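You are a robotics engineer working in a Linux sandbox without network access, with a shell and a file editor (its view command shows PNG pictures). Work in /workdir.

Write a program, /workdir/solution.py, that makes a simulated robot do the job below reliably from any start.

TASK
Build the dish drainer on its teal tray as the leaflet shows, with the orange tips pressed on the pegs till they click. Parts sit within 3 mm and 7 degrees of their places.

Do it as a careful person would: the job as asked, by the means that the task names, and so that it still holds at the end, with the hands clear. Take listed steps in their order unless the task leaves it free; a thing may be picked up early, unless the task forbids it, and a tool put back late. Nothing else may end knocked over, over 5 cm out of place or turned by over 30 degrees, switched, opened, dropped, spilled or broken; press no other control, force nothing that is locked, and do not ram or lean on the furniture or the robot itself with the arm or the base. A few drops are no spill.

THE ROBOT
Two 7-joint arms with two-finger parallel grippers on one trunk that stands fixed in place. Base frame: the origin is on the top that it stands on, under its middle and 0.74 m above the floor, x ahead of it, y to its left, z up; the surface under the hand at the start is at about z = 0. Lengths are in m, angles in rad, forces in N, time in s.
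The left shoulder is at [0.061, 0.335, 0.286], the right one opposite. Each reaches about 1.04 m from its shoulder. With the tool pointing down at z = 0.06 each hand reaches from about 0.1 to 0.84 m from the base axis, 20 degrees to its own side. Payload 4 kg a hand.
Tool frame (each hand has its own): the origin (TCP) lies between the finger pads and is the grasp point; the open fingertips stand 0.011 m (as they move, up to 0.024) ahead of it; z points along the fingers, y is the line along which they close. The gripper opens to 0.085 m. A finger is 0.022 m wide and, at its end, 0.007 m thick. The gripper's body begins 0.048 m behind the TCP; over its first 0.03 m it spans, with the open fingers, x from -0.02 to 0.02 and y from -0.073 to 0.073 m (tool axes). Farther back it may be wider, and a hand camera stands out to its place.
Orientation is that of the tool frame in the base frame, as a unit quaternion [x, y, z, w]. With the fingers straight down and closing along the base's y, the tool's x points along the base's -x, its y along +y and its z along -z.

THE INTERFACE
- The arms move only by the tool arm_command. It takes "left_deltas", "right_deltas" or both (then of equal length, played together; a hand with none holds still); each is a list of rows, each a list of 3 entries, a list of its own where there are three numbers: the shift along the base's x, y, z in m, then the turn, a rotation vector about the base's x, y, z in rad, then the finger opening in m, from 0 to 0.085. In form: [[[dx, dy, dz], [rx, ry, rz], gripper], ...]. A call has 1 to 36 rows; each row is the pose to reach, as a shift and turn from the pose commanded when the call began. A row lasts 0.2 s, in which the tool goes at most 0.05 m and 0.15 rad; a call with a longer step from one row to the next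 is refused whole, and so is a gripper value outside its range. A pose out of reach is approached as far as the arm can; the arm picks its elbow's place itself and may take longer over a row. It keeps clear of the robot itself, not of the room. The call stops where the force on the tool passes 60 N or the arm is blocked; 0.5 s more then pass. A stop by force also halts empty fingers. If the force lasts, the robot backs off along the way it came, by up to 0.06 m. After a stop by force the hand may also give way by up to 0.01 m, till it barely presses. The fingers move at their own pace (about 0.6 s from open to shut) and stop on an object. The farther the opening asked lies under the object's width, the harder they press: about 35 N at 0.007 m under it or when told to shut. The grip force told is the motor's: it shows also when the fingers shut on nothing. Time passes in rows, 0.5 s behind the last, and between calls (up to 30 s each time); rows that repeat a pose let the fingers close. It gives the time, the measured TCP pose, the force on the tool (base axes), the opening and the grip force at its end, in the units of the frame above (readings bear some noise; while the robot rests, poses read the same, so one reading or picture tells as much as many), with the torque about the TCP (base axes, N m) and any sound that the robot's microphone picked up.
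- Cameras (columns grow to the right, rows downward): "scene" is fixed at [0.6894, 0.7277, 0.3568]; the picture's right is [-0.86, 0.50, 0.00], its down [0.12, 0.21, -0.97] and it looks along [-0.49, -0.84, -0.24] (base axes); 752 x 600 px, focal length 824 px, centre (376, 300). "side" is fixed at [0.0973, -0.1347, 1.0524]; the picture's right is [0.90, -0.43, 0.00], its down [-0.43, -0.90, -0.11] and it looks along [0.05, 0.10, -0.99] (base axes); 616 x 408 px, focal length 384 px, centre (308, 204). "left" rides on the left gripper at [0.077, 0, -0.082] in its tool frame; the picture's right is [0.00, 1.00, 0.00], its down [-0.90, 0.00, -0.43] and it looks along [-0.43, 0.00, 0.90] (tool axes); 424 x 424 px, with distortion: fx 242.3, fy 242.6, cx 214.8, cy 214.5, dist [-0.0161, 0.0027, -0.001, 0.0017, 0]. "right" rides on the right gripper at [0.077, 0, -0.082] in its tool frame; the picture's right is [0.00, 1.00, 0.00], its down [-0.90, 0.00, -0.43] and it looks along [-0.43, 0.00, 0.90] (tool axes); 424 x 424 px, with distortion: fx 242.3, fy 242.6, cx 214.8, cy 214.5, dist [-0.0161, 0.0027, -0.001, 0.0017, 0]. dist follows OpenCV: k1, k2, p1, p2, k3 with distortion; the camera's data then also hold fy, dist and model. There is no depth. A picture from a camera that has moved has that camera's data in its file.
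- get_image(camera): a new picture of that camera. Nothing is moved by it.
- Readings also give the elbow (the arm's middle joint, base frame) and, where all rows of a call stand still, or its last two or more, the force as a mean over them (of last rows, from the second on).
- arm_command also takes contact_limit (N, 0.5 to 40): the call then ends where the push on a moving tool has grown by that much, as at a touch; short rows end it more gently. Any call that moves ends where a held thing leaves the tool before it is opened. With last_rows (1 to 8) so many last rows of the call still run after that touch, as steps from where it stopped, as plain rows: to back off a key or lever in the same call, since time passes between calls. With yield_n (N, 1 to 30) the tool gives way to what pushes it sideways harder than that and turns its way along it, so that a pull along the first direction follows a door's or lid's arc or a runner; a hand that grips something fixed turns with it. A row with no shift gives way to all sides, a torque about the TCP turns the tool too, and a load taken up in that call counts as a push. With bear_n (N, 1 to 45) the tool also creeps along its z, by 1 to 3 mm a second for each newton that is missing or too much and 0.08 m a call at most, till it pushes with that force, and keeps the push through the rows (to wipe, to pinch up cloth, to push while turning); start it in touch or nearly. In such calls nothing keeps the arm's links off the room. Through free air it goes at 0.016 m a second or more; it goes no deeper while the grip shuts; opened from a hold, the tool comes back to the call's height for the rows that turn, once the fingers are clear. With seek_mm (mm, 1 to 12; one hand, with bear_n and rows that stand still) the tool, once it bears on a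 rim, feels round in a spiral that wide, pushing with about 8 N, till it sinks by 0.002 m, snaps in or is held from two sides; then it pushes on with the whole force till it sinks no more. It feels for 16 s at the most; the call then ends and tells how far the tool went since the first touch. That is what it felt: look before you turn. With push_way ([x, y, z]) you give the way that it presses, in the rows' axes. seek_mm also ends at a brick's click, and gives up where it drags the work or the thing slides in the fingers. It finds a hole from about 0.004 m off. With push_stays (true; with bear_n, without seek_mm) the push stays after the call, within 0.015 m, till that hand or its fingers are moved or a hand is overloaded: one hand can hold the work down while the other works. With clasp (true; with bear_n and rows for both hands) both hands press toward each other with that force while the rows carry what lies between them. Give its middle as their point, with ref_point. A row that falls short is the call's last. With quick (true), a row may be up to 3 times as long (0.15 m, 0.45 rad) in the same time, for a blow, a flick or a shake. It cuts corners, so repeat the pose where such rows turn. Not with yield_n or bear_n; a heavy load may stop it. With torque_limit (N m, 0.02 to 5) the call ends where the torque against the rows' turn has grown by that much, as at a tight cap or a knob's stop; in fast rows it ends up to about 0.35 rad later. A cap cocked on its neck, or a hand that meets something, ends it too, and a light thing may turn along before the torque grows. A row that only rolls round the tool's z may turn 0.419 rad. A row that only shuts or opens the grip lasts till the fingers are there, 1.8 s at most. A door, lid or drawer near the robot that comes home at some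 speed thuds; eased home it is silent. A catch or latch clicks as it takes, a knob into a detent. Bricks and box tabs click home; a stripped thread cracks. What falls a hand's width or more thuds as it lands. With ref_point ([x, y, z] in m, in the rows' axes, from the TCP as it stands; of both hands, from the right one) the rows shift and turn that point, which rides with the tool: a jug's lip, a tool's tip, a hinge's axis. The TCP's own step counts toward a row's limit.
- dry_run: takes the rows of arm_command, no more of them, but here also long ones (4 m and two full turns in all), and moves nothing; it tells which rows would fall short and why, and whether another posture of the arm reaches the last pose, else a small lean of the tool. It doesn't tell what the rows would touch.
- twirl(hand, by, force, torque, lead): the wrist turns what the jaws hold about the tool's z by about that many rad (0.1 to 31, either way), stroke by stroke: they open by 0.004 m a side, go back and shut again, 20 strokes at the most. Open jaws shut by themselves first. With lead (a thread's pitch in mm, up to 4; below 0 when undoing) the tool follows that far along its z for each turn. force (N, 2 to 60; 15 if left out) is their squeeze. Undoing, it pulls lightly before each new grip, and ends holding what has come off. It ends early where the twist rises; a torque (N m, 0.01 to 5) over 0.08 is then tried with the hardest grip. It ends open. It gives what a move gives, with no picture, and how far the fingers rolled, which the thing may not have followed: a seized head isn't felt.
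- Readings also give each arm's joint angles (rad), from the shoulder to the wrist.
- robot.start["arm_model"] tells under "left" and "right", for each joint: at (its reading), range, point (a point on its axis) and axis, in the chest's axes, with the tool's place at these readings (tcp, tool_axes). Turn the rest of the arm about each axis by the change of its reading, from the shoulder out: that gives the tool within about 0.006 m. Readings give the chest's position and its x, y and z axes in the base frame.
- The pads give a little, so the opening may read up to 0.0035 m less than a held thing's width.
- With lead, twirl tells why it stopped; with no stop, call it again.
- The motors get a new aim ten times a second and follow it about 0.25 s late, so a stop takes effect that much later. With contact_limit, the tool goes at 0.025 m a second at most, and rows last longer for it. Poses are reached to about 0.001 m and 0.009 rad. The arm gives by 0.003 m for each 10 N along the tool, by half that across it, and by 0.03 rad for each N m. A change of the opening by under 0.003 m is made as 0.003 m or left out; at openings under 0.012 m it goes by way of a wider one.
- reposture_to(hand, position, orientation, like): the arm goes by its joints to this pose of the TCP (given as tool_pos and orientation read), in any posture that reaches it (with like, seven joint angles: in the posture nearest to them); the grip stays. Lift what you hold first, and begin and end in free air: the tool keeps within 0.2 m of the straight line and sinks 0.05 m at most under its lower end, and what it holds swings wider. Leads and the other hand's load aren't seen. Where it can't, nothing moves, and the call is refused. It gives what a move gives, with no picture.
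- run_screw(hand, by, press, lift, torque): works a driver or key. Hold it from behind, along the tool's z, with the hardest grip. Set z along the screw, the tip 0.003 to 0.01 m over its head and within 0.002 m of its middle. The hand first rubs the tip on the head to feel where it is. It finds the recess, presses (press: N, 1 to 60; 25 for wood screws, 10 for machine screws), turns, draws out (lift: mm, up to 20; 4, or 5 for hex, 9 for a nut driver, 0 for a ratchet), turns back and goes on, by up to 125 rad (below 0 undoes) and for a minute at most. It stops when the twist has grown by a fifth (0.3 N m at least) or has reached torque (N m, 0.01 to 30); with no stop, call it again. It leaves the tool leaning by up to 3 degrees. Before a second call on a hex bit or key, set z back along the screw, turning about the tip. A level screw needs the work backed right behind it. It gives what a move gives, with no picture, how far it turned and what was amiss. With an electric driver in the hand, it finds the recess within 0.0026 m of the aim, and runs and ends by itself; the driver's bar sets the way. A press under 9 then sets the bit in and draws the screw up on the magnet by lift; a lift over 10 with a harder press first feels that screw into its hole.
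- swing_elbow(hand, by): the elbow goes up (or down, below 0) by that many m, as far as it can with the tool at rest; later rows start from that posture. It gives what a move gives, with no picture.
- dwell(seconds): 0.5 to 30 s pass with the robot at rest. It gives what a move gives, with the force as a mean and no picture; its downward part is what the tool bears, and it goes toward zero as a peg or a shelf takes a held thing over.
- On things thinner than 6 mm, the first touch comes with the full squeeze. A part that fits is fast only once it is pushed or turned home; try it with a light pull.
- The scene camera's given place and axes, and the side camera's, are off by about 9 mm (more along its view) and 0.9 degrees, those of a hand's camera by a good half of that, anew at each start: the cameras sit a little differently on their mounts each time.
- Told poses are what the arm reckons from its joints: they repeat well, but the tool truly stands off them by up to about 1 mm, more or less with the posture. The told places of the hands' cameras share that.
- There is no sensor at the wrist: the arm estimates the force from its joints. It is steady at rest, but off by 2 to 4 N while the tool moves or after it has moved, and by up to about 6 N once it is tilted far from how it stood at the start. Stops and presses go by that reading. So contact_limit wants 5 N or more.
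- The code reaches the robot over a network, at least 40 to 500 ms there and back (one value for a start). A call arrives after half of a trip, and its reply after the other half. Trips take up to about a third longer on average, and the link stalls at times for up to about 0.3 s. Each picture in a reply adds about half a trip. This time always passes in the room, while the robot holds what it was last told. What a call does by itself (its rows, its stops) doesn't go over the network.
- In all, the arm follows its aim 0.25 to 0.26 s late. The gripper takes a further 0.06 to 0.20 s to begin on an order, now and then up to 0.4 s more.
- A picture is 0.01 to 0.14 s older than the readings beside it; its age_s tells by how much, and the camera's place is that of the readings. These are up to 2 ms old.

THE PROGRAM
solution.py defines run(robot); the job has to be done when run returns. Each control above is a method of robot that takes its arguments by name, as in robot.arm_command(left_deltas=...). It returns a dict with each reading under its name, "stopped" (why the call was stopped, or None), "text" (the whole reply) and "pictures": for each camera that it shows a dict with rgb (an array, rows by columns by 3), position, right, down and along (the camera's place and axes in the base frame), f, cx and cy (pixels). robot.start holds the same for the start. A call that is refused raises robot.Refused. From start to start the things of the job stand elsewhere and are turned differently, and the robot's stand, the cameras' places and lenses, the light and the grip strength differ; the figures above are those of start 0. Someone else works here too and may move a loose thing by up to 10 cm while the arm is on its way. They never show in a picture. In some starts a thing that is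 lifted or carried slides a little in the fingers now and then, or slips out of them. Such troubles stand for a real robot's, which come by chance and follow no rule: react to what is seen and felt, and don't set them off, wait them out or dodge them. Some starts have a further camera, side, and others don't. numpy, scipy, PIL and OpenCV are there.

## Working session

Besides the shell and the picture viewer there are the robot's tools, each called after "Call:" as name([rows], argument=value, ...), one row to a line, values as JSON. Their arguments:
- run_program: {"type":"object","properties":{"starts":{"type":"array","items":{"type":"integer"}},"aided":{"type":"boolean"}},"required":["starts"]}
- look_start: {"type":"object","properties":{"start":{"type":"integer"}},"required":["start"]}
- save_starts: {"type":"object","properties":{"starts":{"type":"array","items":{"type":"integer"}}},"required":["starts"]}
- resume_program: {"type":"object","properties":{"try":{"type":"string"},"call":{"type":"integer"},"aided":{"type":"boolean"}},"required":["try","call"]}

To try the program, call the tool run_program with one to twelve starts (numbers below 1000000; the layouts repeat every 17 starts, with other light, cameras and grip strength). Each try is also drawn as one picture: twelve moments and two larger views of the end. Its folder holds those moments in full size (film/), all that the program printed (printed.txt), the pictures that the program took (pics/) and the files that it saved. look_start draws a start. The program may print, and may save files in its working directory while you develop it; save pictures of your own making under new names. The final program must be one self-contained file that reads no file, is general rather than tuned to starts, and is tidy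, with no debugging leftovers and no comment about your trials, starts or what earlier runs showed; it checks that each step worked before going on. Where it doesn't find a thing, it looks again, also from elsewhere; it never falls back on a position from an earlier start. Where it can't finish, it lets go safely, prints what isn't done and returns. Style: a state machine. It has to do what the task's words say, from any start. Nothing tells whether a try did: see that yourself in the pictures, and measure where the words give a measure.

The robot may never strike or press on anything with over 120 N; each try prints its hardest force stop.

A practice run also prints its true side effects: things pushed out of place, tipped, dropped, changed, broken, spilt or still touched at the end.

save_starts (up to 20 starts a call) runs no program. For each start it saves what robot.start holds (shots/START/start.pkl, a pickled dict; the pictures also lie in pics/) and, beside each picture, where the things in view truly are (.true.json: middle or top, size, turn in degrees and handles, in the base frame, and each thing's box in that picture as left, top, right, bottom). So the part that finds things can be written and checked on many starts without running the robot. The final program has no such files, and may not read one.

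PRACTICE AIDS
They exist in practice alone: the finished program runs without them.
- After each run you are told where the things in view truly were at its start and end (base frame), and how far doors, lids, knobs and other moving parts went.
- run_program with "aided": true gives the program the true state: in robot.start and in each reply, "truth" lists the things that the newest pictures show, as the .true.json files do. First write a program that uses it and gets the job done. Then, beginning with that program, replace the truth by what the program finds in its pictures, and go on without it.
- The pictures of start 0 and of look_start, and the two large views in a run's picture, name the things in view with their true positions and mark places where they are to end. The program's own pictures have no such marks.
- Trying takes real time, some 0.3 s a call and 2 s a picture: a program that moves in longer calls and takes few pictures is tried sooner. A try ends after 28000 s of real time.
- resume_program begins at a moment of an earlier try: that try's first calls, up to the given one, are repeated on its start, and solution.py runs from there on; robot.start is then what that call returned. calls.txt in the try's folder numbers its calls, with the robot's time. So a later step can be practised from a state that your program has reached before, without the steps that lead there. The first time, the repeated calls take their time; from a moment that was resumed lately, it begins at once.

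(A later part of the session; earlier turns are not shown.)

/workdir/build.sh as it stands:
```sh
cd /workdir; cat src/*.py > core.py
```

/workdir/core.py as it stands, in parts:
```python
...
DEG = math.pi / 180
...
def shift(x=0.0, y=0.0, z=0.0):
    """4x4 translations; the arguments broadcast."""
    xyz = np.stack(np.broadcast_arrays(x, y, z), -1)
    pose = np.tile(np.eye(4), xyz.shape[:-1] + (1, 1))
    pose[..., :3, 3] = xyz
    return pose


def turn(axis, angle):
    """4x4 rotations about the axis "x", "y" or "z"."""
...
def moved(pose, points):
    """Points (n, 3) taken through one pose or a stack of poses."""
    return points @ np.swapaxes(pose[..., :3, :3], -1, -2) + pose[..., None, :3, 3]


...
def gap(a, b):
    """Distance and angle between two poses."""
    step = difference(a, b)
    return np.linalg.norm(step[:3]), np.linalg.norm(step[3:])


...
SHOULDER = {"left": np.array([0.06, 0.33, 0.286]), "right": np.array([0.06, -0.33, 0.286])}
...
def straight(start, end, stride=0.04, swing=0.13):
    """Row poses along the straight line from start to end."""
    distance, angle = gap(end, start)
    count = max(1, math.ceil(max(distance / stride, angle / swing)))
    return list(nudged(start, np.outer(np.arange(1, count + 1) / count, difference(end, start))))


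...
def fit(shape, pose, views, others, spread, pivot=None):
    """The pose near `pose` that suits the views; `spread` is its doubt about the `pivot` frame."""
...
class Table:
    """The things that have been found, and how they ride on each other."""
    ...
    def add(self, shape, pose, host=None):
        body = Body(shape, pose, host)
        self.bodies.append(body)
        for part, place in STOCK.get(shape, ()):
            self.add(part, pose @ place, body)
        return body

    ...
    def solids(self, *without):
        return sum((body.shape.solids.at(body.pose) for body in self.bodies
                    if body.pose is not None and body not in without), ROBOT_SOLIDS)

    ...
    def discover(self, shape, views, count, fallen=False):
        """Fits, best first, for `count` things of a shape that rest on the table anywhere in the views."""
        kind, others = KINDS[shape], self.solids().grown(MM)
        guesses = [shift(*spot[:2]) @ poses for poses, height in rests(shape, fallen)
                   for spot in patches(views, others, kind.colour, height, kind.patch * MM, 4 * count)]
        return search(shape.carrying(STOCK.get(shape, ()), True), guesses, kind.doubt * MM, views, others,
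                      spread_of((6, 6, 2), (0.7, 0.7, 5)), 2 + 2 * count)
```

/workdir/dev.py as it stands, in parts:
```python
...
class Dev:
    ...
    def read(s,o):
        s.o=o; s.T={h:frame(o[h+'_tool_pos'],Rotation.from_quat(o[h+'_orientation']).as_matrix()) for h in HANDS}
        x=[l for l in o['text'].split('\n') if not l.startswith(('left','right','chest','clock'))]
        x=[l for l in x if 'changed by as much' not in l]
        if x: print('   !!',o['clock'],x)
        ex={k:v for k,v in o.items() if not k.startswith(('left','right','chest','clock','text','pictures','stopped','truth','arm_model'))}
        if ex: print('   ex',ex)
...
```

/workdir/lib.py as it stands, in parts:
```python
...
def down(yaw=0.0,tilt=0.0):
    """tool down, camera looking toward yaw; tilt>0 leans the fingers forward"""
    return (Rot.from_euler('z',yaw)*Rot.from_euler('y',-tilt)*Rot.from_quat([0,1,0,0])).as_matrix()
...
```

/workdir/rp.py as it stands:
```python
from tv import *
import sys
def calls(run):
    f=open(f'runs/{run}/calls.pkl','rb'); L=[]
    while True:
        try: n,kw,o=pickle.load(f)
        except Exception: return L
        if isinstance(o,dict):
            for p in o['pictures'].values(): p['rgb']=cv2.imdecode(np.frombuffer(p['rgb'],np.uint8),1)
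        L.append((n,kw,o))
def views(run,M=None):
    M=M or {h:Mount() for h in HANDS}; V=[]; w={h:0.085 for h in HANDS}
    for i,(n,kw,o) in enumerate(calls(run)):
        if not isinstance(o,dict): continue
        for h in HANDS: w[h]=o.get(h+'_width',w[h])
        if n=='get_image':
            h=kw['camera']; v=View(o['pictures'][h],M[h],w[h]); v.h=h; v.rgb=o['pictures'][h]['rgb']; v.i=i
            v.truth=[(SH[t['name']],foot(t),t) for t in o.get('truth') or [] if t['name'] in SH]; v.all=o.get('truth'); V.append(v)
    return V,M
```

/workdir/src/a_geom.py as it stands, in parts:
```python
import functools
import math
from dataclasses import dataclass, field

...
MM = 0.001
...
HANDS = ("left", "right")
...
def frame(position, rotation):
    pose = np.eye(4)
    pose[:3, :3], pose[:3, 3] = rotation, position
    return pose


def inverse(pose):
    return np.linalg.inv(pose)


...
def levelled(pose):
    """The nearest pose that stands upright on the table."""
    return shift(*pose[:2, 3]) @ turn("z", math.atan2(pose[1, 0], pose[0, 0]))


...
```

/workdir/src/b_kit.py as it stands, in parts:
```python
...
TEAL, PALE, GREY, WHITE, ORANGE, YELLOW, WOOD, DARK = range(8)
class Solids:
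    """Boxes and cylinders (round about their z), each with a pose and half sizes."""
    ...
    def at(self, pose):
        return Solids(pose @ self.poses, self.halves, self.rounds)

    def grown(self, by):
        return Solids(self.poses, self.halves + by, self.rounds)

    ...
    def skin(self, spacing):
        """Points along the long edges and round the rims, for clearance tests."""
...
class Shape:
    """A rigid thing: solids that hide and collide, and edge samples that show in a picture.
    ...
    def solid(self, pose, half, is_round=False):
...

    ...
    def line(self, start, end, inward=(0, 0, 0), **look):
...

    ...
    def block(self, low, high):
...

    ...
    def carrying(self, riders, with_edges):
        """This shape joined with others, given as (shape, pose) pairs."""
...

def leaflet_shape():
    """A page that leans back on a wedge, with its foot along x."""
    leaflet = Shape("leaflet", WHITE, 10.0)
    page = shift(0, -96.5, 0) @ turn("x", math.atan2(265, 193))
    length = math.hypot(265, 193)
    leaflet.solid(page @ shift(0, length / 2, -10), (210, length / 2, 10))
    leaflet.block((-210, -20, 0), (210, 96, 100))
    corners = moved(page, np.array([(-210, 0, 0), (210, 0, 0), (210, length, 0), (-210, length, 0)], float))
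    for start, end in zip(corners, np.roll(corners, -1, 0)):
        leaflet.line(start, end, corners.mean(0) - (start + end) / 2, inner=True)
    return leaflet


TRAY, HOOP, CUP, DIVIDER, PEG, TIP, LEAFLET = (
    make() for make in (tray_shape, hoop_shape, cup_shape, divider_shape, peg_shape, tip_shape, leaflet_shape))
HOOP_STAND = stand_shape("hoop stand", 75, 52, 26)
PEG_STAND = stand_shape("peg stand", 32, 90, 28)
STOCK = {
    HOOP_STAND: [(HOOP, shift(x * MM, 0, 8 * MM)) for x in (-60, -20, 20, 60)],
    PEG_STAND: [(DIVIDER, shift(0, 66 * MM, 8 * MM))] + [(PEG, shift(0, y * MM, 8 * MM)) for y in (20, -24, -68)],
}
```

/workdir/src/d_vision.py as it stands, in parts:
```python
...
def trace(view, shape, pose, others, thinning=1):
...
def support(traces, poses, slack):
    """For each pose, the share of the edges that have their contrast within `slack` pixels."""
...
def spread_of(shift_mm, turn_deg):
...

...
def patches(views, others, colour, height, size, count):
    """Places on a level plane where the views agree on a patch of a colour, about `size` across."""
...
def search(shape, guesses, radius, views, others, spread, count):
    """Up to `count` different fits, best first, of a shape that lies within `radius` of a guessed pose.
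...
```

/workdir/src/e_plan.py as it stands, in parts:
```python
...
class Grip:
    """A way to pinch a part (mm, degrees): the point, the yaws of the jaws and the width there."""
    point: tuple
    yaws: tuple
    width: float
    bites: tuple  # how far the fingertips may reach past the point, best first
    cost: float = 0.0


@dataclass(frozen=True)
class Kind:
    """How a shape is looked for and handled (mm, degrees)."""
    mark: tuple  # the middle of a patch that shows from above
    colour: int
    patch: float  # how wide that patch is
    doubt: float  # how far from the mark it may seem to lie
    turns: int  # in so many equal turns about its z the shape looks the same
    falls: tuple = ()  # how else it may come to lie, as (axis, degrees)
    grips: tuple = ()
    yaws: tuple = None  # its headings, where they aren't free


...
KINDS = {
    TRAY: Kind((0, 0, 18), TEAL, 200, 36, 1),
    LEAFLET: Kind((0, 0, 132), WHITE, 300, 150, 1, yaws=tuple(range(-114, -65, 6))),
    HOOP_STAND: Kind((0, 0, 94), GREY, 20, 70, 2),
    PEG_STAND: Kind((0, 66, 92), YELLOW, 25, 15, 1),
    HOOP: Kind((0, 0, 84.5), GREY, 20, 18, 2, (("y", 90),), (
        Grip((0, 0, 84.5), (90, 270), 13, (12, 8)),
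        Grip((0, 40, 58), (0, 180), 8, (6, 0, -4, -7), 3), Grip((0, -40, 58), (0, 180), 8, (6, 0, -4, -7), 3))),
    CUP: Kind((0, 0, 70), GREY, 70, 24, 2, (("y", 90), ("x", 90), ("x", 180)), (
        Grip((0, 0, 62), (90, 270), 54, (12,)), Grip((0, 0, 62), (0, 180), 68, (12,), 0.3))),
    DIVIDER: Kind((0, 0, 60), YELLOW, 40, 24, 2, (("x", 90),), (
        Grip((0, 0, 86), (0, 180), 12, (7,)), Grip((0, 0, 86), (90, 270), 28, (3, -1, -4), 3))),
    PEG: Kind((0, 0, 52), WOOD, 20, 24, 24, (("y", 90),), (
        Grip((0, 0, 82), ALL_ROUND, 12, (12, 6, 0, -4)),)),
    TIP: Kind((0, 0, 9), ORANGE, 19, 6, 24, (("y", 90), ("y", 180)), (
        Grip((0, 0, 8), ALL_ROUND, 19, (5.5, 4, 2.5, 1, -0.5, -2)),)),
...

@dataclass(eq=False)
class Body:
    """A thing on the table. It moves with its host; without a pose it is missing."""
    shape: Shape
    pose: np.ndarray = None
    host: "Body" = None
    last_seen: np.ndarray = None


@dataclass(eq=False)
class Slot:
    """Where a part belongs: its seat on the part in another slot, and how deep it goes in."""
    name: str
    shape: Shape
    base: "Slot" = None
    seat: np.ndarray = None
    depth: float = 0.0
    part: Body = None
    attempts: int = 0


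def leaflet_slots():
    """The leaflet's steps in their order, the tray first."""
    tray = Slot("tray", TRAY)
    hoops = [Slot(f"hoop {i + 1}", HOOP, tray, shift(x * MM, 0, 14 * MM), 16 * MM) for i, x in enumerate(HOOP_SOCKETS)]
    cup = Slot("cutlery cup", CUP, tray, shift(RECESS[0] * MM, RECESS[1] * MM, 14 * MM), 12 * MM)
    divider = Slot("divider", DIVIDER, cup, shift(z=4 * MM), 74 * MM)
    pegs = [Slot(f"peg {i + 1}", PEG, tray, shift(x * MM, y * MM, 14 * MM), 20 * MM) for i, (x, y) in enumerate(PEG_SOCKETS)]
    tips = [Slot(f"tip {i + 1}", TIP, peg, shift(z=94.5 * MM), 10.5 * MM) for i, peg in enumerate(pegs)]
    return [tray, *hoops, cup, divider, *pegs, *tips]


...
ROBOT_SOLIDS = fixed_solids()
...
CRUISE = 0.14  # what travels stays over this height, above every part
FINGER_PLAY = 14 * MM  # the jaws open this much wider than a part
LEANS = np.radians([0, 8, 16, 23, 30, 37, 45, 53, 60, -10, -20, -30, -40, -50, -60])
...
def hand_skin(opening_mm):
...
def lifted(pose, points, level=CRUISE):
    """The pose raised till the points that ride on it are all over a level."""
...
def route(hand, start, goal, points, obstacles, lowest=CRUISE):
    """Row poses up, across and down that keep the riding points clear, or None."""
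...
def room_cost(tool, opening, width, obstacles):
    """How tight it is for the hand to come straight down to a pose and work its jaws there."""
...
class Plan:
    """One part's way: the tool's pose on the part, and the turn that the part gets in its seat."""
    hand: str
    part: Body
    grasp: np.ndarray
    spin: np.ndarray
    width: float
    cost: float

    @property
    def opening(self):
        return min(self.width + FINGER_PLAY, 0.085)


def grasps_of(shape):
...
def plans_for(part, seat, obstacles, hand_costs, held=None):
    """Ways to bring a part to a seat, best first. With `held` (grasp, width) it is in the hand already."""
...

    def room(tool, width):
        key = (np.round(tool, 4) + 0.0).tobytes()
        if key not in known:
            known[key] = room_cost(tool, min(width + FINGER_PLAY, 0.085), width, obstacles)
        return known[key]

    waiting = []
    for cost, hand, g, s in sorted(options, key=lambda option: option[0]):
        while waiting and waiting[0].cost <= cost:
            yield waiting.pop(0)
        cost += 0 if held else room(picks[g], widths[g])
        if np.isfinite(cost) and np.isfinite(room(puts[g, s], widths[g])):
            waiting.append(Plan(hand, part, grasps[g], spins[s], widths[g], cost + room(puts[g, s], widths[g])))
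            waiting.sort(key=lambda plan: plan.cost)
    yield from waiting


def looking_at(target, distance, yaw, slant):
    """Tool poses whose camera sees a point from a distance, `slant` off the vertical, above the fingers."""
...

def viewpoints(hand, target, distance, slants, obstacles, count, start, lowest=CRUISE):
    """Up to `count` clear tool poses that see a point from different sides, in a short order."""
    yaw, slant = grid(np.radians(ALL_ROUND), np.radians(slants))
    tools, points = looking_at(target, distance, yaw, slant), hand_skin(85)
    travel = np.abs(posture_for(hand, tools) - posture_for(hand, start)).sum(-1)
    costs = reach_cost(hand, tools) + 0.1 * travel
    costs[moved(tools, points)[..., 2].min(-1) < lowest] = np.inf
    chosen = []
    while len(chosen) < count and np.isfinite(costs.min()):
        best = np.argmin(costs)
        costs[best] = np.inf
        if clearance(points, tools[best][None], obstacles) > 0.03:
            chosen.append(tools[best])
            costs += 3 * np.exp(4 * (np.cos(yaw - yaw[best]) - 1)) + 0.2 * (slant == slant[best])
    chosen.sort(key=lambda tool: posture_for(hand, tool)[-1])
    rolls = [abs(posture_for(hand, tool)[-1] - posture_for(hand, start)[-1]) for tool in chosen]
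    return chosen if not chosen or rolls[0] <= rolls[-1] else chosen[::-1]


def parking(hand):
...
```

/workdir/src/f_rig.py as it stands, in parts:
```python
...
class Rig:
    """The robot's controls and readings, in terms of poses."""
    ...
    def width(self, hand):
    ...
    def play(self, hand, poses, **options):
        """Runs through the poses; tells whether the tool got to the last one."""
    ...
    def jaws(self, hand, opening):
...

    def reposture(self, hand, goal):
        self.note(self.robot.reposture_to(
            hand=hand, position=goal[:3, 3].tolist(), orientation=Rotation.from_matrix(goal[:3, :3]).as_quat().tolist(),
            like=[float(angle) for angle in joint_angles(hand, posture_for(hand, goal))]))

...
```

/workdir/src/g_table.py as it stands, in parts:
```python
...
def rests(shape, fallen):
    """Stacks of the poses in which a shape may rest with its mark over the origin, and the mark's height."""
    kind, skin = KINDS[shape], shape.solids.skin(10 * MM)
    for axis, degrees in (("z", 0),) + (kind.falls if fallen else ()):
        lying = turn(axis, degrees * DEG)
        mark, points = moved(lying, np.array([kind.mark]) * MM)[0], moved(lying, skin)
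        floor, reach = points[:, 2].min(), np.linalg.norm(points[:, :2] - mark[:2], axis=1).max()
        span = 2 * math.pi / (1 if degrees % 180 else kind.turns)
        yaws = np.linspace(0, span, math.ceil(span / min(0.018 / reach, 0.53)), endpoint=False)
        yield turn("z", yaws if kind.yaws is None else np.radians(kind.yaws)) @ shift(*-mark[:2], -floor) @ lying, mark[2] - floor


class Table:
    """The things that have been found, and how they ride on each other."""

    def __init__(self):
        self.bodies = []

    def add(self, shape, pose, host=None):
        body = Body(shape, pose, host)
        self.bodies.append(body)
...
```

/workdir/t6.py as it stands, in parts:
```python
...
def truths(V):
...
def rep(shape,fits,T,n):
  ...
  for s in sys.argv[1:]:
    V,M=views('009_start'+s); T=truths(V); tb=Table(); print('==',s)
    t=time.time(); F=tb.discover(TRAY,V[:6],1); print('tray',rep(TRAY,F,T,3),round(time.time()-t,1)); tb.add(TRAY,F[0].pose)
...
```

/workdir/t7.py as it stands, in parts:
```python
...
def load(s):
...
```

View /workdir/v/m1.png

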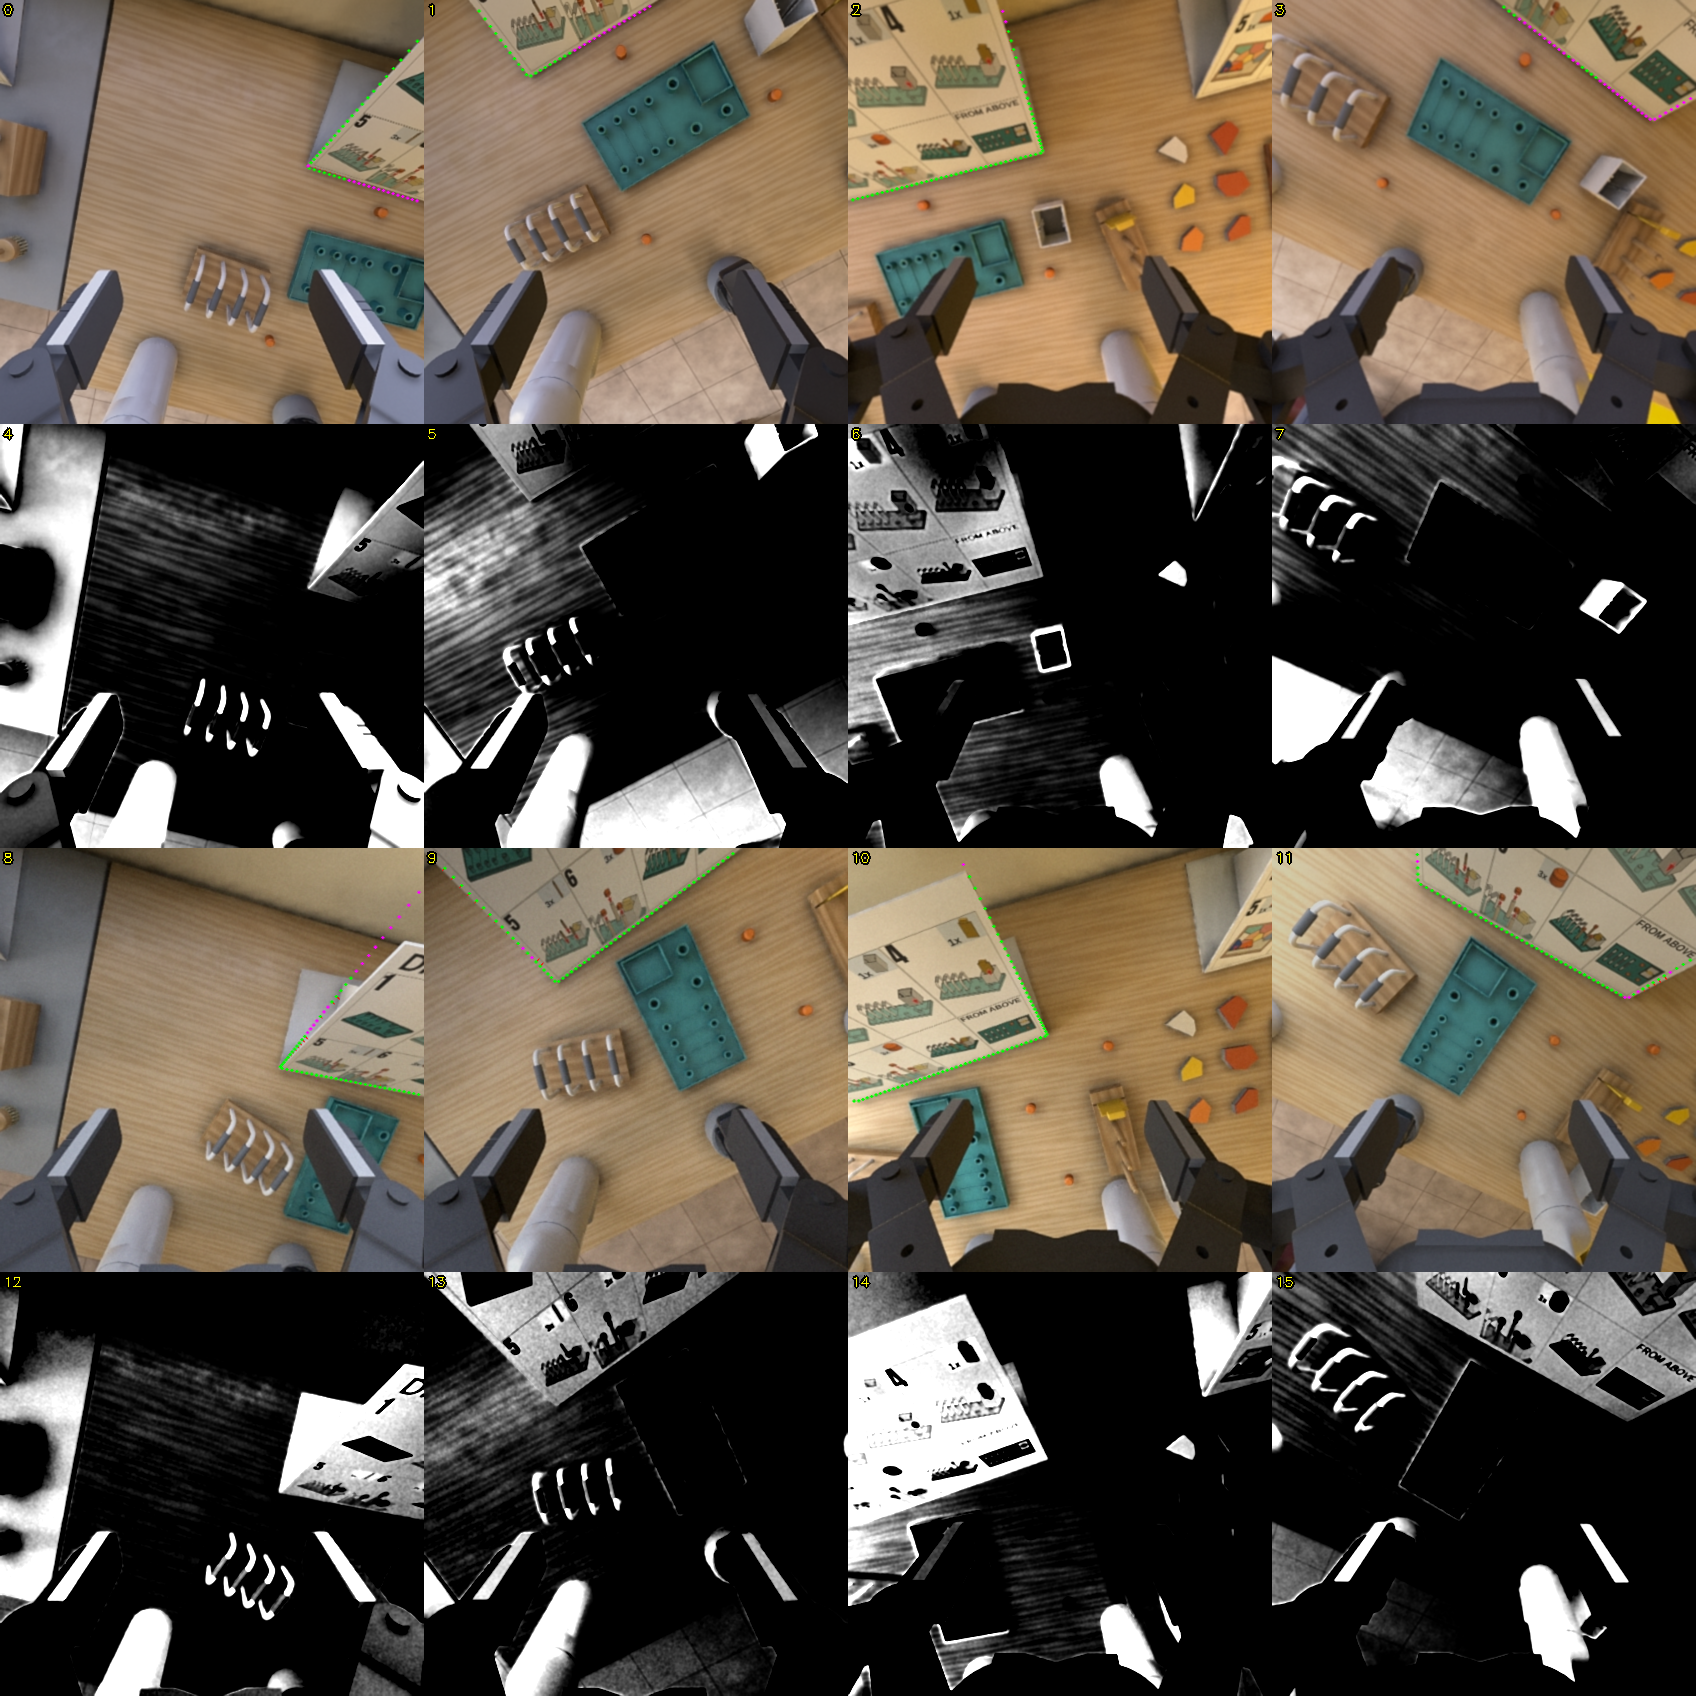

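```bash
cd /workdir && sed -i 's/        WHITE: ramp(red, -0.6, -0.45) .*/        PAPER: ramp(red, -0.6, -0.45) * ramp(red, 0.03, -0.06) * ramp(light, -0.5, -0.2),/' src/d_vision.py && sed -i 's/WHITE/PAPER/g' src/*.py && sh build.sh && cat > t9.py <<'E'
from t7 import *
from scipy.optimize import minimize
D=[]
for s in ('1','4','7','9','13','14'):
    V,T,tb=load(s); P=[p for sh,p in T if sh is LEAFLET][0]; D.append((V[:6],P))
def mk(y0,z0,sl,L,w):
    l=Shape('leaflet',PAPER,10.); page=shift(0,y0,z0)@turn('x',sl*DEG)
    c=moved(page,np.array([(-w,0,0),(w,0,0),(w,L,0),(-w,L,0)],float)); l.block((0,0,-50),(1,1,-49))
    for a,b in zip(c,np.roll(c,-1,0)): l.line(a,b,c.mean(0)-(a+b)/2,inner=True)
    return l
def cost(p,sl):
    l=mk(*p); return -np.mean([support([trace(v,l,P,Solids()) for v in V],P[None],sl)[0] for V,P in D])
p=np.array([-96,5,58,300,210.])
for sl in (4,2.5,1.5):
    r=minimize(cost,p,args=(sl,),method='Nelder-Mead',options=dict(initial_simplex=np.r_[[p],p+np.diag([3,3,2,8,2])],maxfev=200)); p=r.x; print(p,r.fun)
E
python t9.py
```

```text
[-93.28   7.92  59.34 295.22 210.09] -0.7865999963492062
[-95.74   6.95  59.72 299.98 210.96] -0.7961713607725528
[-95.84   6.39  59.88 300.87 211.04] -0.7516225223489043
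```

```bash
cd /workdir && python - <<'E'
p='/workdir/src/b_kit.py'; s=open(p).read()
old=s[s.index("def leaflet_shape"):s.index("TRAY, HOOP, CUP, DIVIDER, PEG, TIP, LEAFLET")]
new='''def leaflet_shape():
    """A page that leans back on a prop, with its foot along x."""
    leaflet = Shape("leaflet", PAPER, 10.0)
    page = shift(0, -96, 6.5) @ turn("x", 60 * DEG)
    leaflet.solid(page @ shift(0, 148, -8), (211, 152, 8))
    leaflet.block((-211, -20, 0), (211, 96, 100))
    corners = moved(page, np.array([(-211, 0, 0), (211, 0, 0), (211, 300, 0), (-211, 300, 0)], float))
    for start, end in zip(corners, np.roll(corners, -1, 0)):
        leaflet.line(start, end, corners.mean(0) - (start + end) / 2, inner=True)
    return leaflet


'''
s=s.replace(old,new); open(p,'w').write(s)
E
sh build.sh; cat > t10.py <<'E'
from t6 import *
for s in sys.argv[1:]:
    V,M=views('009_start'+s); T=truths(V); tb=Table(); tb.add(TRAY,[p for sh,p in T if sh is TRAY][0]); out=[]
    for mode in (0,1):
        t=time.time()
        if mode: F=search(LEAFLET,[shift(0.56,y)@turn('z',np.radians(np.arange(-108,-70,6))) for y in np.arange(-0.7,0.5,0.15)],0.1,V[:6],tb.solids(),spread_of((8,8,3),(0.7,0.7,4)),12)
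        else: F=tb.discover(LEAFLET,V[:6],3)
        G=[]
        for f in F:
            if all(gap(f.pose,g.pose)[0]>0.4 for g in G): G.append(f)
        print(s,mode,rep(LEAFLET,G,T,3),round(time.time()-t,1))
E
(python t10.py 1 2 4 5 7 8 > v/o1.txt &  python t10.py 9 11 12 13 14 15 > v/o2.txt; wait); cat v/o1.txt v/o2.txt
```

```text
1 0 4.2/1 q0.60 s131 | 411.4/9 q0.18 s78 [ 0.16 -0.17] 1.5
1 1 672.6/1 q0.77 s19 [ 0.58 -0.74] | 2.4/1 q0.63 s133 1.3
2 0 5.8/1 q0.61 s107 | 605.5/23 q0.15 s9 [0.05 0.43] 1.1
2 1 748.9/2 q0.79 s23 [ 0.57 -0.63] | 6.4/1 q0.64 s104 1.3
4 0 5.5/2 q0.55 s135 | 664.6/9 q0.24 s8 [-0.1   0.13] 1.4
4 1 668.5/5 q0.78 s22 [ 0.58 -0.69] | 4.3/2 q0.57 s136 1.4
5 0 683.9/8 q0.80 s37 [ 0.58 -0.64] | 6.0/1 q0.69 s130 | 573.9/40 q0.08 s13 [-0.05 -0.  ] 1.1
5 1 685.0/8 q0.80 s23 [ 0.58 -0.64] | 5.4/0 q0.71 s121 1.5
7 0 11.3/1 q0.66 s142 | 462.3/24 q0.08 s22 [0.05 0.11] 1.3
7 1 719.2/6 q0.80 s23 [ 0.53 -0.73] | 9.3/1 q0.61 s128 1.3
8 0 692.5/3 q0.80 s49 [ 0.53 -0.59] | 5.2/1 q0.66 s133 | 472.1/27 q0.20 s12 [0.05 0.19] 1.1
8 1 692.0/3 q0.78 s50 [ 0.53 -0.59] | 4.7/1 q0.66 s133 1.4
9 0 2.7/1 q0.68 s114 | 415.3/2 q0.30 s107 [ 0.53 -0.38] | 445.5/19 q0.19 s74 [ 0.15 -0.13] 1.4
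9 1 726.5/4 q0.79 s21 [ 0.58 -0.69] | 2.7/1 q0.70 s114 1.2
11 0 8.2/1 q0.45 s105 | 522.8/11 q0.20 s79 [ 0.16 -0.17] 1.5
11 1 805.5/5 q0.77 s19 [ 0.63 -0.68] | 7.8/1 q0.49 s104 1.4
12 0 6.6/2 q0.54 s96 | 613.5/19 q0.12 s17 [0.02 0.06] 1.3
12 1 706.2/2 q0.70 s15 [ 0.63 -0.78] | 3.0/2 q0.57 s75 1.3
13 0 693.9/1 q0.77 s42 [ 0.58 -0.59] | 5.0/0 q0.68 s111 | 506.0/13 q0.14 s74 [ 0.16 -0.18] 1.2
13 1 694.0/1 q0.79 s25 [ 0.58 -0.59] | 4.4/1 q0.70 s111 1.3
14 0 1.8/1 q0.60 s129 | 408.8/4 q0.15 s60 [ 0.14 -0.18] 1.4
14 1 740.2/4 q0.64 s12 [ 0.58 -0.79] | 3.5/1 q0.62 s105 1.4
15 0 ? q0.74 [0.62 0.05] | ? q0.20 [-0.06  0.13] 1.2
15 1 ? q0.75 [ 0.62 -0.69] | ? q0.71 [0.62 0.05] 1.3
```

```bash
cd /workdir && python - <<'E'
import re
p='/workdir/src/a_geom.py'; s=open(p).read()
s=s.replace("import functools\nimport math\n","import enum\nimport functools\nimport heapq\nimport itertools\nimport math\n")
open(p,'w').write(s)

p='/workdir/src/b_kit.py'; s=open(p).read()
s=s.replace('''HOOP_STAND = stand_shape''','''WALL = Shape("wall", PALE)
WALL.block((0, -1000, 0), (200, 1000, 1000))
HOOP_STAND = stand_shape''')
open(p,'w').write(s)

p='/workdir/src/e_plan.py'; s=open(p).read()
s=re.sub(r"    yaws: tuple = None  # its headings.*\n","",s)
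s=re.sub(r"    LEAFLET: Kind.*\n","",s)
old=s[s.index("@dataclass(eq=False)\nclass Body"):s.index("def leaflet_slots")]
new='''@dataclass(eq=False)
class Body:
    """A thing on the table. On a host it has a seat there, and moves along with it."""
    shape: Shape
    pose: np.ndarray
    host: "Body" = None
    seat: np.ndarray = None


@dataclass(eq=False)
class Slot:
    """Where a part belongs: its seat on the part in another slot, and how deep it goes in."""
    name: str
    shape: Shape
    base: "Slot" = None
    seat: np.ndarray = None
    depth: float = 0.0
    part: Body = None
    setbacks: int = 0


'''
s=s.replace(old,new)
s=s.replace('FINGER_PLAY = 14 * MM  # the jaws open this much wider than a part','TAKING_PLAY, LEAVING_PLAY = 14 * MM, 9 * MM  # the jaws open this much wider than a part')
s=s.replace('''
    @property
    def opening(self):
        return min(self.width + FINGER_PLAY, 0.085)
''','')
s=s.replace('''    def room(tool, width):
        key = (np.round(tool, 4) + 0.0).tobytes()
        if key not in known:
            known[key] = room_cost(tool, min(width + FINGER_PLAY, 0.085), width, obstacles)
''','''    def room(tool, width, play):
        key = (np.round(tool, 4) + 0.0).tobytes()
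        if key not in known:
            known[key] = room_cost(tool, width + play, width, obstacles)
''')
old=s[s.index("        cost += 0 if held else room("):s.index("            waiting.sort(")]
new='''        cost += 0 if held else room(picks[g], widths[g], TAKING_PLAY)
        cost += room(puts[g, s], widths[g], LEAVING_PLAY) if np.isfinite(cost) else 0
        if np.isfinite(cost):
            waiting.append(Plan(hand, part, grasps[g], spins[s], widths[g], cost))
'''
s=s.replace(old,new)
s=s.replace('''def viewpoints(hand, target, distance, slants, obstacles, count, start, lowest=CRUISE):''','''def viewpoints(hand, start, points, obstacles, target, distance, slants, count, lowest=CRUISE):''')
s=s.replace("tools, points = looking_at(target, distance, yaw, slant), hand_skin(85)","tools = looking_at(target, distance, yaw, slant)")
open(p,'w').write(s)

p='/workdir/src/g_table.py'; s=open(p).read()
s=s.replace('turn("z", yaws if kind.yaws is None else np.radians(kind.yaws))','turn("z", yaws)')
old=s[s.index("class Table"):]
new='''def misfit(pose, seat):
    """How far a part's foot is beside and above its seat, and how much it leans there."""
    offset = inverse(seat) @ pose
    return math.hypot(*offset[:2, 3]), offset[2, 3], math.acos(min(offset[2, 2], 1))


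SEEN = 0.38  # the least quality of a fit that counts
SEEN_AT_ONCE = {TRAY: 0.52}  # a tray that was pushed on by one socket would still pass for seen
ON_TABLE = spread_of((3, 3, 1), (0.25, 0.25, 2.5))
IN_SOCKET = spread_of((0.7, 0.7, 0.7), (1.5, 2, 1.5))
IN_HAND = spread_of((2, 0.6, 2), (2.5, 3, 1.5))


class Table:
    """The things that have been found, and how they ride on each other."""

    def __init__(self):
        self.bodies = []

    def add(self, shape, pose, host=None, seat=None):
        body = Body(shape, pose, host, seat)
        self.bodies.append(body)
        for part, place in STOCK.get(shape, ()):
            self.add(part, pose @ place, body, place)
        return body

    def having(self, shape):
        return [body for body in self.bodies if body.shape is shape]

    def riders(self, body):
        """Everything that moves along with a body."""
        direct = [other for other in self.bodies if other.host is body]
        return direct + [rider for other in direct for rider in self.riders(other)]

    def solids(self, *without):
        return sum((body.shape.solids.at(body.pose) for body in self.bodies if body not in without), ROBOT_SOLIDS)

    def apart(self, body):
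        """A body's shape together with its riders, and the solids of everything else."""
        riders = self.riders(body)
        whole = body.shape.carrying([(r.shape, inverse(body.pose) @ r.pose) for r in riders], body.shape in STOCK)
        return whole, self.solids(body, *riders).grown(MM)

    def move(self, body, pose):
        for rider in self.riders(body):
            rider.pose = pose @ inverse(body.pose) @ rider.pose
        body.pose = pose

    def confirm(self, body, views, spread=None, pivot=None):
        """Refits a body where it is believed to be; tells whether it shows there."""
        if body.host:
            expected, usual = body.host.pose @ body.seat, IN_SOCKET * (2 if body.host.shape in STOCK else 1)
        else:
            expected, usual = levelled(body.pose) if body.shape in (TRAY, *STOCK) else body.pose, ON_TABLE
        whole, others = self.apart(body)
        found = fit(whole, expected, views, others, usual if spread is None else spread, pivot)
        shows = found.quality > SEEN_AT_ONCE.get(body.shape, SEEN)
        if shows:
            self.move(body, found.pose)
        return shows

    def discover(self, shape, views, count):
        """Adds up to `count` things of a shape that stand on the table anywhere in the views."""
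        whole, added = shape.carrying(STOCK.get(shape, ()), True), []
        for found in look_for(whole, shape, views, self.solids().grown(MM), count):
            if len(added) < count and all(gap(found.pose, body.pose)[0] > 15 * MM for body in added):
                added.append(self.add(shape, found.pose))
        return added

    def discover_leaflets(self, views):
        """Adds the leaflets that stand along the back of the table, and the wall behind them."""
        guesses = [shift(0.56, y) @ turn("z", np.radians(np.arange(-108, -70, 6))) for y in np.arange(-0.7, 0.5, 0.15)]
        for found in search(LEAFLET, guesses, 0.1, views, self.solids(), spread_of((8, 8, 3), (0.7, 0.7, 4)), 12):
            if found.quality > 0.3 and all(gap(found.pose, body.pose)[0] > 0.4 for body in self.having(LEAFLET)):
                self.add(LEAFLET, levelled(found.pose))
        if self.having(LEAFLET) and not self.having(WALL):
            self.add(WALL, shift(max(body.pose[0, 3] for body in self.having(LEAFLET)) + 0.13))

    def rediscover(self, body, views):
        """Finds a body that was moved or has fallen; tells whether it did."""
        whole, others = self.apart(body)
        fits = look_for(whole, body.shape, views, others, 1, body.pose[:2, 3])
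        if fits:
            body.host = None
            self.move(body, fits[0].pose)
        return bool(fits)
'''
s=s.replace(old,new)
s=s.replace('''def misfit(''','''def look_for(whole, shape, views, others, count, lost_near=None):
    """Fits, best first, for `count` things of a shape; one that was lost near a place may have fallen."""
    kind, guesses = KINDS[shape], []
    for poses, height in rests(shape, lost_near is not None):
        guesses += [shift(*spot[:2]) @ poses for spot in patches(views, others, kind.colour, height, kind.patch * MM, 4 * count)]
    fits = search(whole, guesses, kind.doubt * MM, views, others, spread_of((6, 6, 2), (0.7, 0.7, 5)), 2 + 2 * count)
    return [found for found in fits if found.quality > kind.sure]


def misfit(''')
open(p,'w').write(s)
p='/workdir/src/e_plan.py'; s=open(p).read()
s=s.replace("    turns: int  # in so","    sure: float  # from this quality on, a fit that was searched for counts\n    turns: int  # in so")
s=s.replace("TEAL, 200, 36, 1)","TEAL, 200, 36, 0.25, 1)").replace("GREY, 20, 70, 2)","GREY, 20, 70, 0.36, 2)").replace("YELLOW, 25, 15, 1)","YELLOW, 25, 15, 0.33, 1)")
s=s.replace("GREY, 20, 18, 2,","GREY, 20, 18, 0.4, 2,").replace("GREY, 70, 24, 2,","GREY, 70, 24, 0.48, 2,").replace("YELLOW, 40, 24, 2,","YELLOW, 40, 24, 0.45, 2,").replace("WOOD, 20, 24, 24,","WOOD, 20, 24, 0.4, 24,").replace("ORANGE, 19, 6, 24,","ORANGE, 19, 6, 0.4, 24,")
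open(p,'w').write(s)
E
cat > src/h_job.py <<'E'


# ---------------------------------------------------------------- the job

State = enum.Enum("State", "START SURVEY CALIBRATE TAKE_STOCK CHOOSE APPROACH GRASP CARRY ALIGN INSERT PRESS "
                           "RELEASE CHECK FIND RECOVER INSPECT LEAVE DONE")
OVER_LEAFLETS = 0.3
SURVEY_SPOTS = ((0.2, 0.36), (0.46, 0.3), (0.27, 0.06))
MOST_SETBACKS = 10


class Blocked(Exception):
    """A move had no clear way, or didn't get to its end."""


class Job:
    """The state machine: each state is the method of its name, which returns the next state."""

    def __init__(self, robot):
        self.rig, self.table, self.slots = Rig(robot), Table(), leaflet_slots()
        self.slot, self.plan, self.holding = self.slots[0], None, False
        self.active, self.calibrated, self.views = None, [], []
        self.surveys, self.inspections, self.failed_plans = 0, 0, []
        self.lost, self.after_finding = None, None

    def run(self):
        state = State.START
        while state is not State.DONE:
            try:
                state = getattr(self, state.name.lower())()
            except (Blocked, self.rig.robot.Refused):
                self.slot.setbacks += 1
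                if state is State.LEAVE:
                    break
                state = State.RECOVER if self.slot.setbacks <= MOST_SETBACKS + 2 else State.LEAVE
        undone = [slot.name for slot in self.slots if not slot.part]
        print("Not done: " + ", ".join(undone) + "." if undone else "The dish drainer is built.")

    # ---- moving and looking

    @property
    def tray(self):
        return self.slots[0].part

    def carried(self, hand):
        return [self.plan.part] if self.holding and hand == self.plan.hand else []

    def riding(self, hand):
        """Points of the hand and of what it holds, in the tool's frame."""
        points = hand_skin(round(max(self.rig.width(hand), self.rig.openings[hand]) / MM))
        for part in self.carried(hand):
            points = np.r_[points, moved(inverse(self.plan.grasp), part.shape.solids.skin(10 * MM))]
        return points

    def travel(self, hand, goal, lowest=CRUISE):
        if self.active not in (None, hand):
            self.park()
        self.active = hand
        rows = route(hand, self.rig.tool(hand), goal, self.riding(hand), self.table.solids(*self.carried(hand)), lowest)
        if rows is None or not self.rig.play(hand, rows + [goal]):
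            raise Blocked

    def park(self):
        hand = self.active
        self.travel(hand, parking(hand), CRUISE if self.calibrated else OVER_LEAFLETS)
        self.rig.reposture(hand, parking(hand))
        self.active = None

    def rise(self, hand, level=CRUISE):
        self.rig.line(hand, lifted(self.rig.tool(hand), self.riding(hand), level), 0.02)

    def look(self, hand):
        for part in self.carried(hand):
            part.pose = self.rig.tool(hand) @ inverse(self.plan.grasp)
        return self.rig.look(hand)

    def look_round(self, hand, target, distance, slants, count, lowest=CRUISE):
        """Pictures of a point from several sides."""
        views, obstacles = [], self.table.solids(*self.carried(hand))
        for tool in viewpoints(hand, self.rig.tool(hand), self.riding(hand), obstacles, target, distance, slants, count, lowest):
            self.travel(hand, tool, lowest - 0.01)
            views.append(self.look(hand))
        return views

    def overview(self, hands):
        """Pictures of the whole table from high up, from other places each time."""
        scatter, views = np.random.default_rng(self.surveys).uniform(-0.06, 0.06, 2) * (self.surveys > 0), []
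        self.surveys += 1
        for hand in hands:
            for x, y in SURVEY_SPOTS + scatter:
                views += self.look_round(hand, (x, y if hand == "left" else -y, 0), 0.48, (0, 10, 20), 1, OVER_LEAFLETS + 0.01)
        return views

    def seat(self):
        """The pose that the part in work is to have."""
        return self.slot.base.part.pose @ self.slot.seat @ self.plan.spin

    def tool_over_seat(self, height):
        """The tool's pose with the part upright, its foot that high over the seat."""
        seat = self.seat()
        upright = frame(seat[:3, 3] + height * seat[:3, 2], self.tray.pose[:3, :3] @ levelled(inverse(self.tray.pose) @ seat)[:3, :3])
        return upright @ self.plan.grasp

    def still_holding(self):
        self.holding = abs(self.rig.width(self.plan.hand) - self.plan.width) < 4.5 * MM
        return self.holding

    def lose(self, body, then):
        self.slot.setbacks += 1
        self.lost, self.after_finding = body, then
        return State.FIND

    def sight(self):
        """Measures the held part and its seat in one picture; gives the state to go to where that fails."""
        hand, part = self.plan.hand, self.plan.part
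        if not self.still_holding():
            return self.lose(part, State.CHOOSE)
        view = self.look(hand)
        if not self.table.confirm(self.tray, [view]):
            return self.lose(self.tray, State.CARRY)
        if self.slot.base.part is not self.tray:
            self.table.confirm(self.slot.base.part, [view])
        tool = self.rig.tool(hand)
        if not any(self.table.confirm(part, [view], IN_HAND * wider, tool @ shift(z=0.012)) for wider in (1, 2.5, 5)):
            raise Blocked
        self.plan.grasp = inverse(part.pose) @ tool
        return None

    # ---- the states

    def start(self):
        for hand in HANDS:
            self.rise(hand, OVER_LEAFLETS + 0.05)
        for hand in HANDS:
            self.rig.reposture(hand, parking(hand))
        return State.SURVEY

    def survey(self):
        """Finds the tray, and the leaflets that the hands have to keep clear of."""
        if self.surveys > 3:
            return State.LEAVE
        self.views, self.table, self.calibrated = self.overview(HANDS), Table(), []
        self.slots[0].part = next(iter(self.table.discover(TRAY, self.views, 1)), None)
        self.table.discover_leaflets(self.views)
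        return State.CALIBRATE if self.tray and (self.table.having(LEAFLET) or self.surveys > 1) else State.SURVEY

    def calibrate(self):
        """Finds how each hand's camera truly sits, from pictures of the tray."""
        hand = next(hand for hand in HANDS[::-1] if hand not in self.calibrated)
        views = self.look_round(hand, self.tray.pose[:3, 3], 0.3, (10, 28), 5)
        found = calibrate(TRAY, self.tray.pose, views)
        if found.quality < 0.55:
            self.rig.mounts[hand].error = np.zeros(7)
            return State.SURVEY
        self.table.move(self.tray, found.pose)
        self.views += views
        self.calibrated.append(hand)
        return State.TAKE_STOCK if len(self.calibrated) == len(HANDS) else State.CALIBRATE

    def take_stock(self):
        """Finds the parts; while some are missing it looks again."""
        wanted = {HOOP_STAND: 1, PEG_STAND: 1, CUP: 1, TIP: 3}
        for again in (False, True, True):
            missing = {shape: count - len(self.table.having(shape)) for shape, count in wanted.items()}
            if again and any(missing.values()):
                self.views = self.overview(HANDS if self.active == HANDS[0] else HANDS[::-1])
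            for shape, count in missing.items():
                if count:
                    self.table.discover(shape, self.views, count)
        return State.CHOOSE

    def choose(self):
        """Takes the leaflet's next step, and picks the part, the hand and the grasp for it."""
        open_slots = [slot for slot in self.slots[1:] if not slot.part and slot.base.part and slot.setbacks < MOST_SETBACKS]
        if not open_slots:
            return State.INSPECT
        self.slot = open_slots[0]
        seat, placed = self.slot.base.part.pose @ self.slot.seat, [slot.part for slot in self.slots]
        costs = {hand: 0.4 * (hand != self.active) for hand in HANDS}
        plans = heapq.merge(*(plans_for(part, seat, self.table.solids(part), costs)
                              for part in self.table.having(self.slot.shape) if part not in placed), key=lambda plan: plan.cost)
        self.plan = next((plan for plan in plans if not any(plan.resembles(other) for other in self.failed_plans)), None)
        if self.plan is None:
            self.slot.setbacks = MOST_SETBACKS
            return State.CHOOSE
        return State.APPROACH

    def approach(self):
        """Looks at the part from close by, to see that it is still there and just where."""
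        hand, part = self.plan.hand, self.plan.part
        self.rig.openings[hand] = min(self.plan.width + TAKING_PLAY, 0.085)
        self.travel(hand, lifted(part.pose @ self.plan.grasp @ shift(z=-0.06), self.riding(hand)))
        views = [self.look(hand)]
        if part.host:
            self.table.confirm(part.host, views)
        if not self.table.confirm(part, views):
            return self.lose(part, State.CHOOSE)
        return State.GRASP

    def grasp(self):
        hand, part = self.plan.hand, self.plan.part
        goal = part.pose @ self.plan.grasp
        self.rig.line(hand, lifted(goal, self.riding(hand)))
        if not self.rig.line(hand, goal, 0.01, contact_limit=12):
            self.failed_plans.append(self.plan)
            self.rise(hand)
            return self.lose(part, State.CHOOSE)
        self.rig.jaws(hand, max(self.plan.width - 10 * MM, 0))
        if not self.still_holding():
            self.rig.jaws(hand, min(self.plan.width + TAKING_PLAY, 0.085))
            self.rise(hand)
            return self.lose(part, State.CHOOSE)
        part.host = None
        self.rig.line(hand, shift(z=0.03) @ self.rig.tool(hand), 0.01)
        return State.CARRY

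    def carry(self):
        """Brings the part high over its seat."""
        hand = self.plan.hand
        self.travel(hand, lifted(self.tool_over_seat(self.slot.depth + 0.03), self.riding(hand)))
        return self.sight() or State.ALIGN

    def align(self):
        """Lowers the part to just over its seat, correcting by the pictures."""
        hand = self.plan.hand
        for clear in np.array([18, 4, 4, 4]) * MM:
            if not self.rig.line(hand, self.tool_over_seat(self.slot.depth + clear), 0.01, contact_limit=10):
                raise Blocked
            trouble = self.sight()
            if trouble:
                return trouble
            if clear < 5 * MM and misfit(self.plan.part.pose, self.seat())[0] < 0.7 * MM:
                break
        return State.INSERT

    def insert(self):
        """Lowers the part into its seat till it bears there."""
        hand, part, clicks = self.plan.hand, self.plan.part, self.slot.shape is TIP
        self.rig.heard.clear()
        mouth, inside, home = (self.tool_over_seat(height) for height in (self.slot.depth + 2 * MM, self.slot.depth - 6 * MM, -2 * MM))
        rows = straight(self.rig.tool(hand), mouth, 2 * MM) + straight(mouth, inside, 2 * MM) + straight(inside, home, 4 * MM)
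        self.rig.play(hand, rows, contact_limit=7)
        trouble = self.sight()
        if trouble:
            return trouble
        beside, above, _ = misfit(part.pose, self.seat())
        if beside < 2.5 * MM and above < (6.5 if clicks else 3) * MM:
            return State.PRESS if clicks else State.RELEASE
        raise Blocked

    def press(self):
        """Presses a tip on till it clicks."""
        hand = self.plan.hand
        for force in (25, 35):
            self.rig.play(hand, [self.rig.tool(hand)] * 5, bear_n=force, push_way=[0, 0, -1])
            if "snap" in "".join(self.rig.heard):
                return State.RELEASE
        raise Blocked

    def release(self):
        hand, part = self.plan.hand, self.plan.part
        self.rig.unload(hand)
        self.rig.jaws(hand, min(self.plan.width + LEAVING_PLAY, 0.085))
        self.holding, part.host, part.seat = False, self.slot.base.part, self.slot.seat @ self.plan.spin
        part.pose = self.seat()
        self.rig.line(hand, lifted(shift(z=0.04) @ self.rig.tool(hand), self.riding(hand)), 0.015)
        return State.CHECK

    def check(self):
        """Sees that the part stayed in its seat."""
        part, views = self.plan.part, [self.look(self.plan.hand)]
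        self.table.confirm(self.tray, views)
        if not self.table.confirm(part, views):
            return self.lose(part, State.CHOOSE)
        self.slot.part, self.failed_plans = part, []
        return State.CHOOSE

    def find(self):
        """Looks for a lost thing round where it was, then all over the table."""
        body, place = self.lost, self.lost.pose[:3, 3] * [1, 1, 0]
        hand = self.plan.hand if self.holding else min(HANDS, key=lambda hand: np.linalg.norm(SHOULDER[hand] - place) - 0.2 * (hand == self.active))
        self.rise(self.active or hand)
        if not self.holding:
            self.rig.openings[hand] = 0.085
        for wide in (False, True):
            views = self.overview([hand] if self.holding else HANDS) if wide else self.look_round(hand, place, 0.33, (10, 25), 3)
            if body.host and body.host.shape in STOCK and self.table.rediscover(body.host, views) and self.table.confirm(body, views):
                return self.after_finding
            if self.table.rediscover(body, views):
                return self.after_finding
        if body is self.tray:
            return State.LEAVE
        self.table.bodies.remove(body)
        return State.CHOOSE

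    def recover(self):
        """Backs off after a move that failed."""
        if self.active:
            self.rise(self.active)
        if len(self.calibrated) < len(HANDS):
            return State.START
        if self.holding:
            return State.CARRY
        if self.plan:
            self.failed_plans.append(self.plan)
        return State.CHOOSE

    def inspect(self):
        return State.LEAVE

    def leave(self):
        if self.active:
            self.park()
        return State.DONE


def run(robot):
    Job(robot).run()
E
python - <<'E'
p='/workdir/src/e_plan.py'; s=open(p).read()
s=s.replace('''    width: float
    cost: float

''','''    width: float
    cost: float

    def resembles(self, other):
        return self.hand == other.hand and self.part is other.part and gap(self.grasp, other.grasp)[1] < 0.45

''',1)
open(p,'w').write(s)
p='/workdir/src/f_rig.py'; s=open(p).read()
s=s.replace('''    def reposture(''','''    def unload(self, hand):
        """Takes back the push with which the arm bears down."""
        push = self.force(hand)[2]
        if push > 4:
            self.line(hand, shift(z=0.3 * MM * (push - 2)) @ self.tool(hand))

    def reposture(''')
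open(p,'w').write(s)
E
grep -h "insert\|bear" runs/007_start0/printed.txt | head -8 | cut -c1-200; grep -n "class Plan" -A 14 src/e_plan.py
```

```text
    insert t 33.6 pos [310.1 118.2  92.3] F [1.0, 0.0, -1.4] w 2.4 gf 0.2 None
    insert t 62.6 pos [314.3  88.3 123.1] F [1.4, 2.7, 0.0] w 12.9 gf 30.3 stopped in row 4 (right hand): the force on the tool changed by as much as was asked; the commanded pose now lies on the row'
   !! 69.8 ['the right tool went since the first touch: [0.0018, -0.0019, -0.0175]', 'stopped in row 2 (right hand): it sank and bears again, or is held from two sides; the commanded pose is now the m
    seek t 69.8 pos [315.7  86.1 105.5] F [0.8, 0.1, 0.0] w 12.3 gf 30.8 stopped in row 2 (right hand): it sank and bears again, or is held from two sides; the commanded pose is now the measured one
    insert2 t 71.0 pos [315.7  87.1 104.8] F [1.1, 2.4, -1.4] w 12.3 gf 30.9 stopped in row 3 (right hand): the force on the tool changed by as much as was asked; the commanded pose now lies on the ro
    insert t 104.2 pos [318.2  54.7 108.6] F [-1.5, -0.5, 0.2] w 12.9 gf 28.9 stopped in row 7 (left hand): the force on the tool changed by as much as was asked; the commanded pose now lies on the ro
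    insert t 126.0 pos [324.   22.3 108.9] F [0.2, -0.2, -0.9] w 12.9 gf 29.7 stopped in row 7 (left hand): the force on the tool changed by as much as was asked; the commanded pose now lies on the ro
    insert t 150.6 pos [364.  -82.   93.8] F [-0.3, -0.2, 1.2] w 54.0 gf 32.5 stopped in row 3 (right hand): the force on the tool changed by as much as was asked; the commanded pose now lies on the r
151:class Plan:
152-    """One part's way: the tool's pose on the part, and the turn that the part gets in its seat."""
153-    hand: str
154-    part: Body
155-    grasp: np.ndarray
156-    spin: np.ndarray
157-    width: float
158-    cost: float
159-
160-    def resembles(self, other):
161-        return self.hand == other.hand and self.part is other.part and gap(self.grasp, other.grasp)[1] < 0.45
162-
163-
164-def grasps_of(shape):
165-    """Every tool pose on a shape, with its width and its cost."""
```

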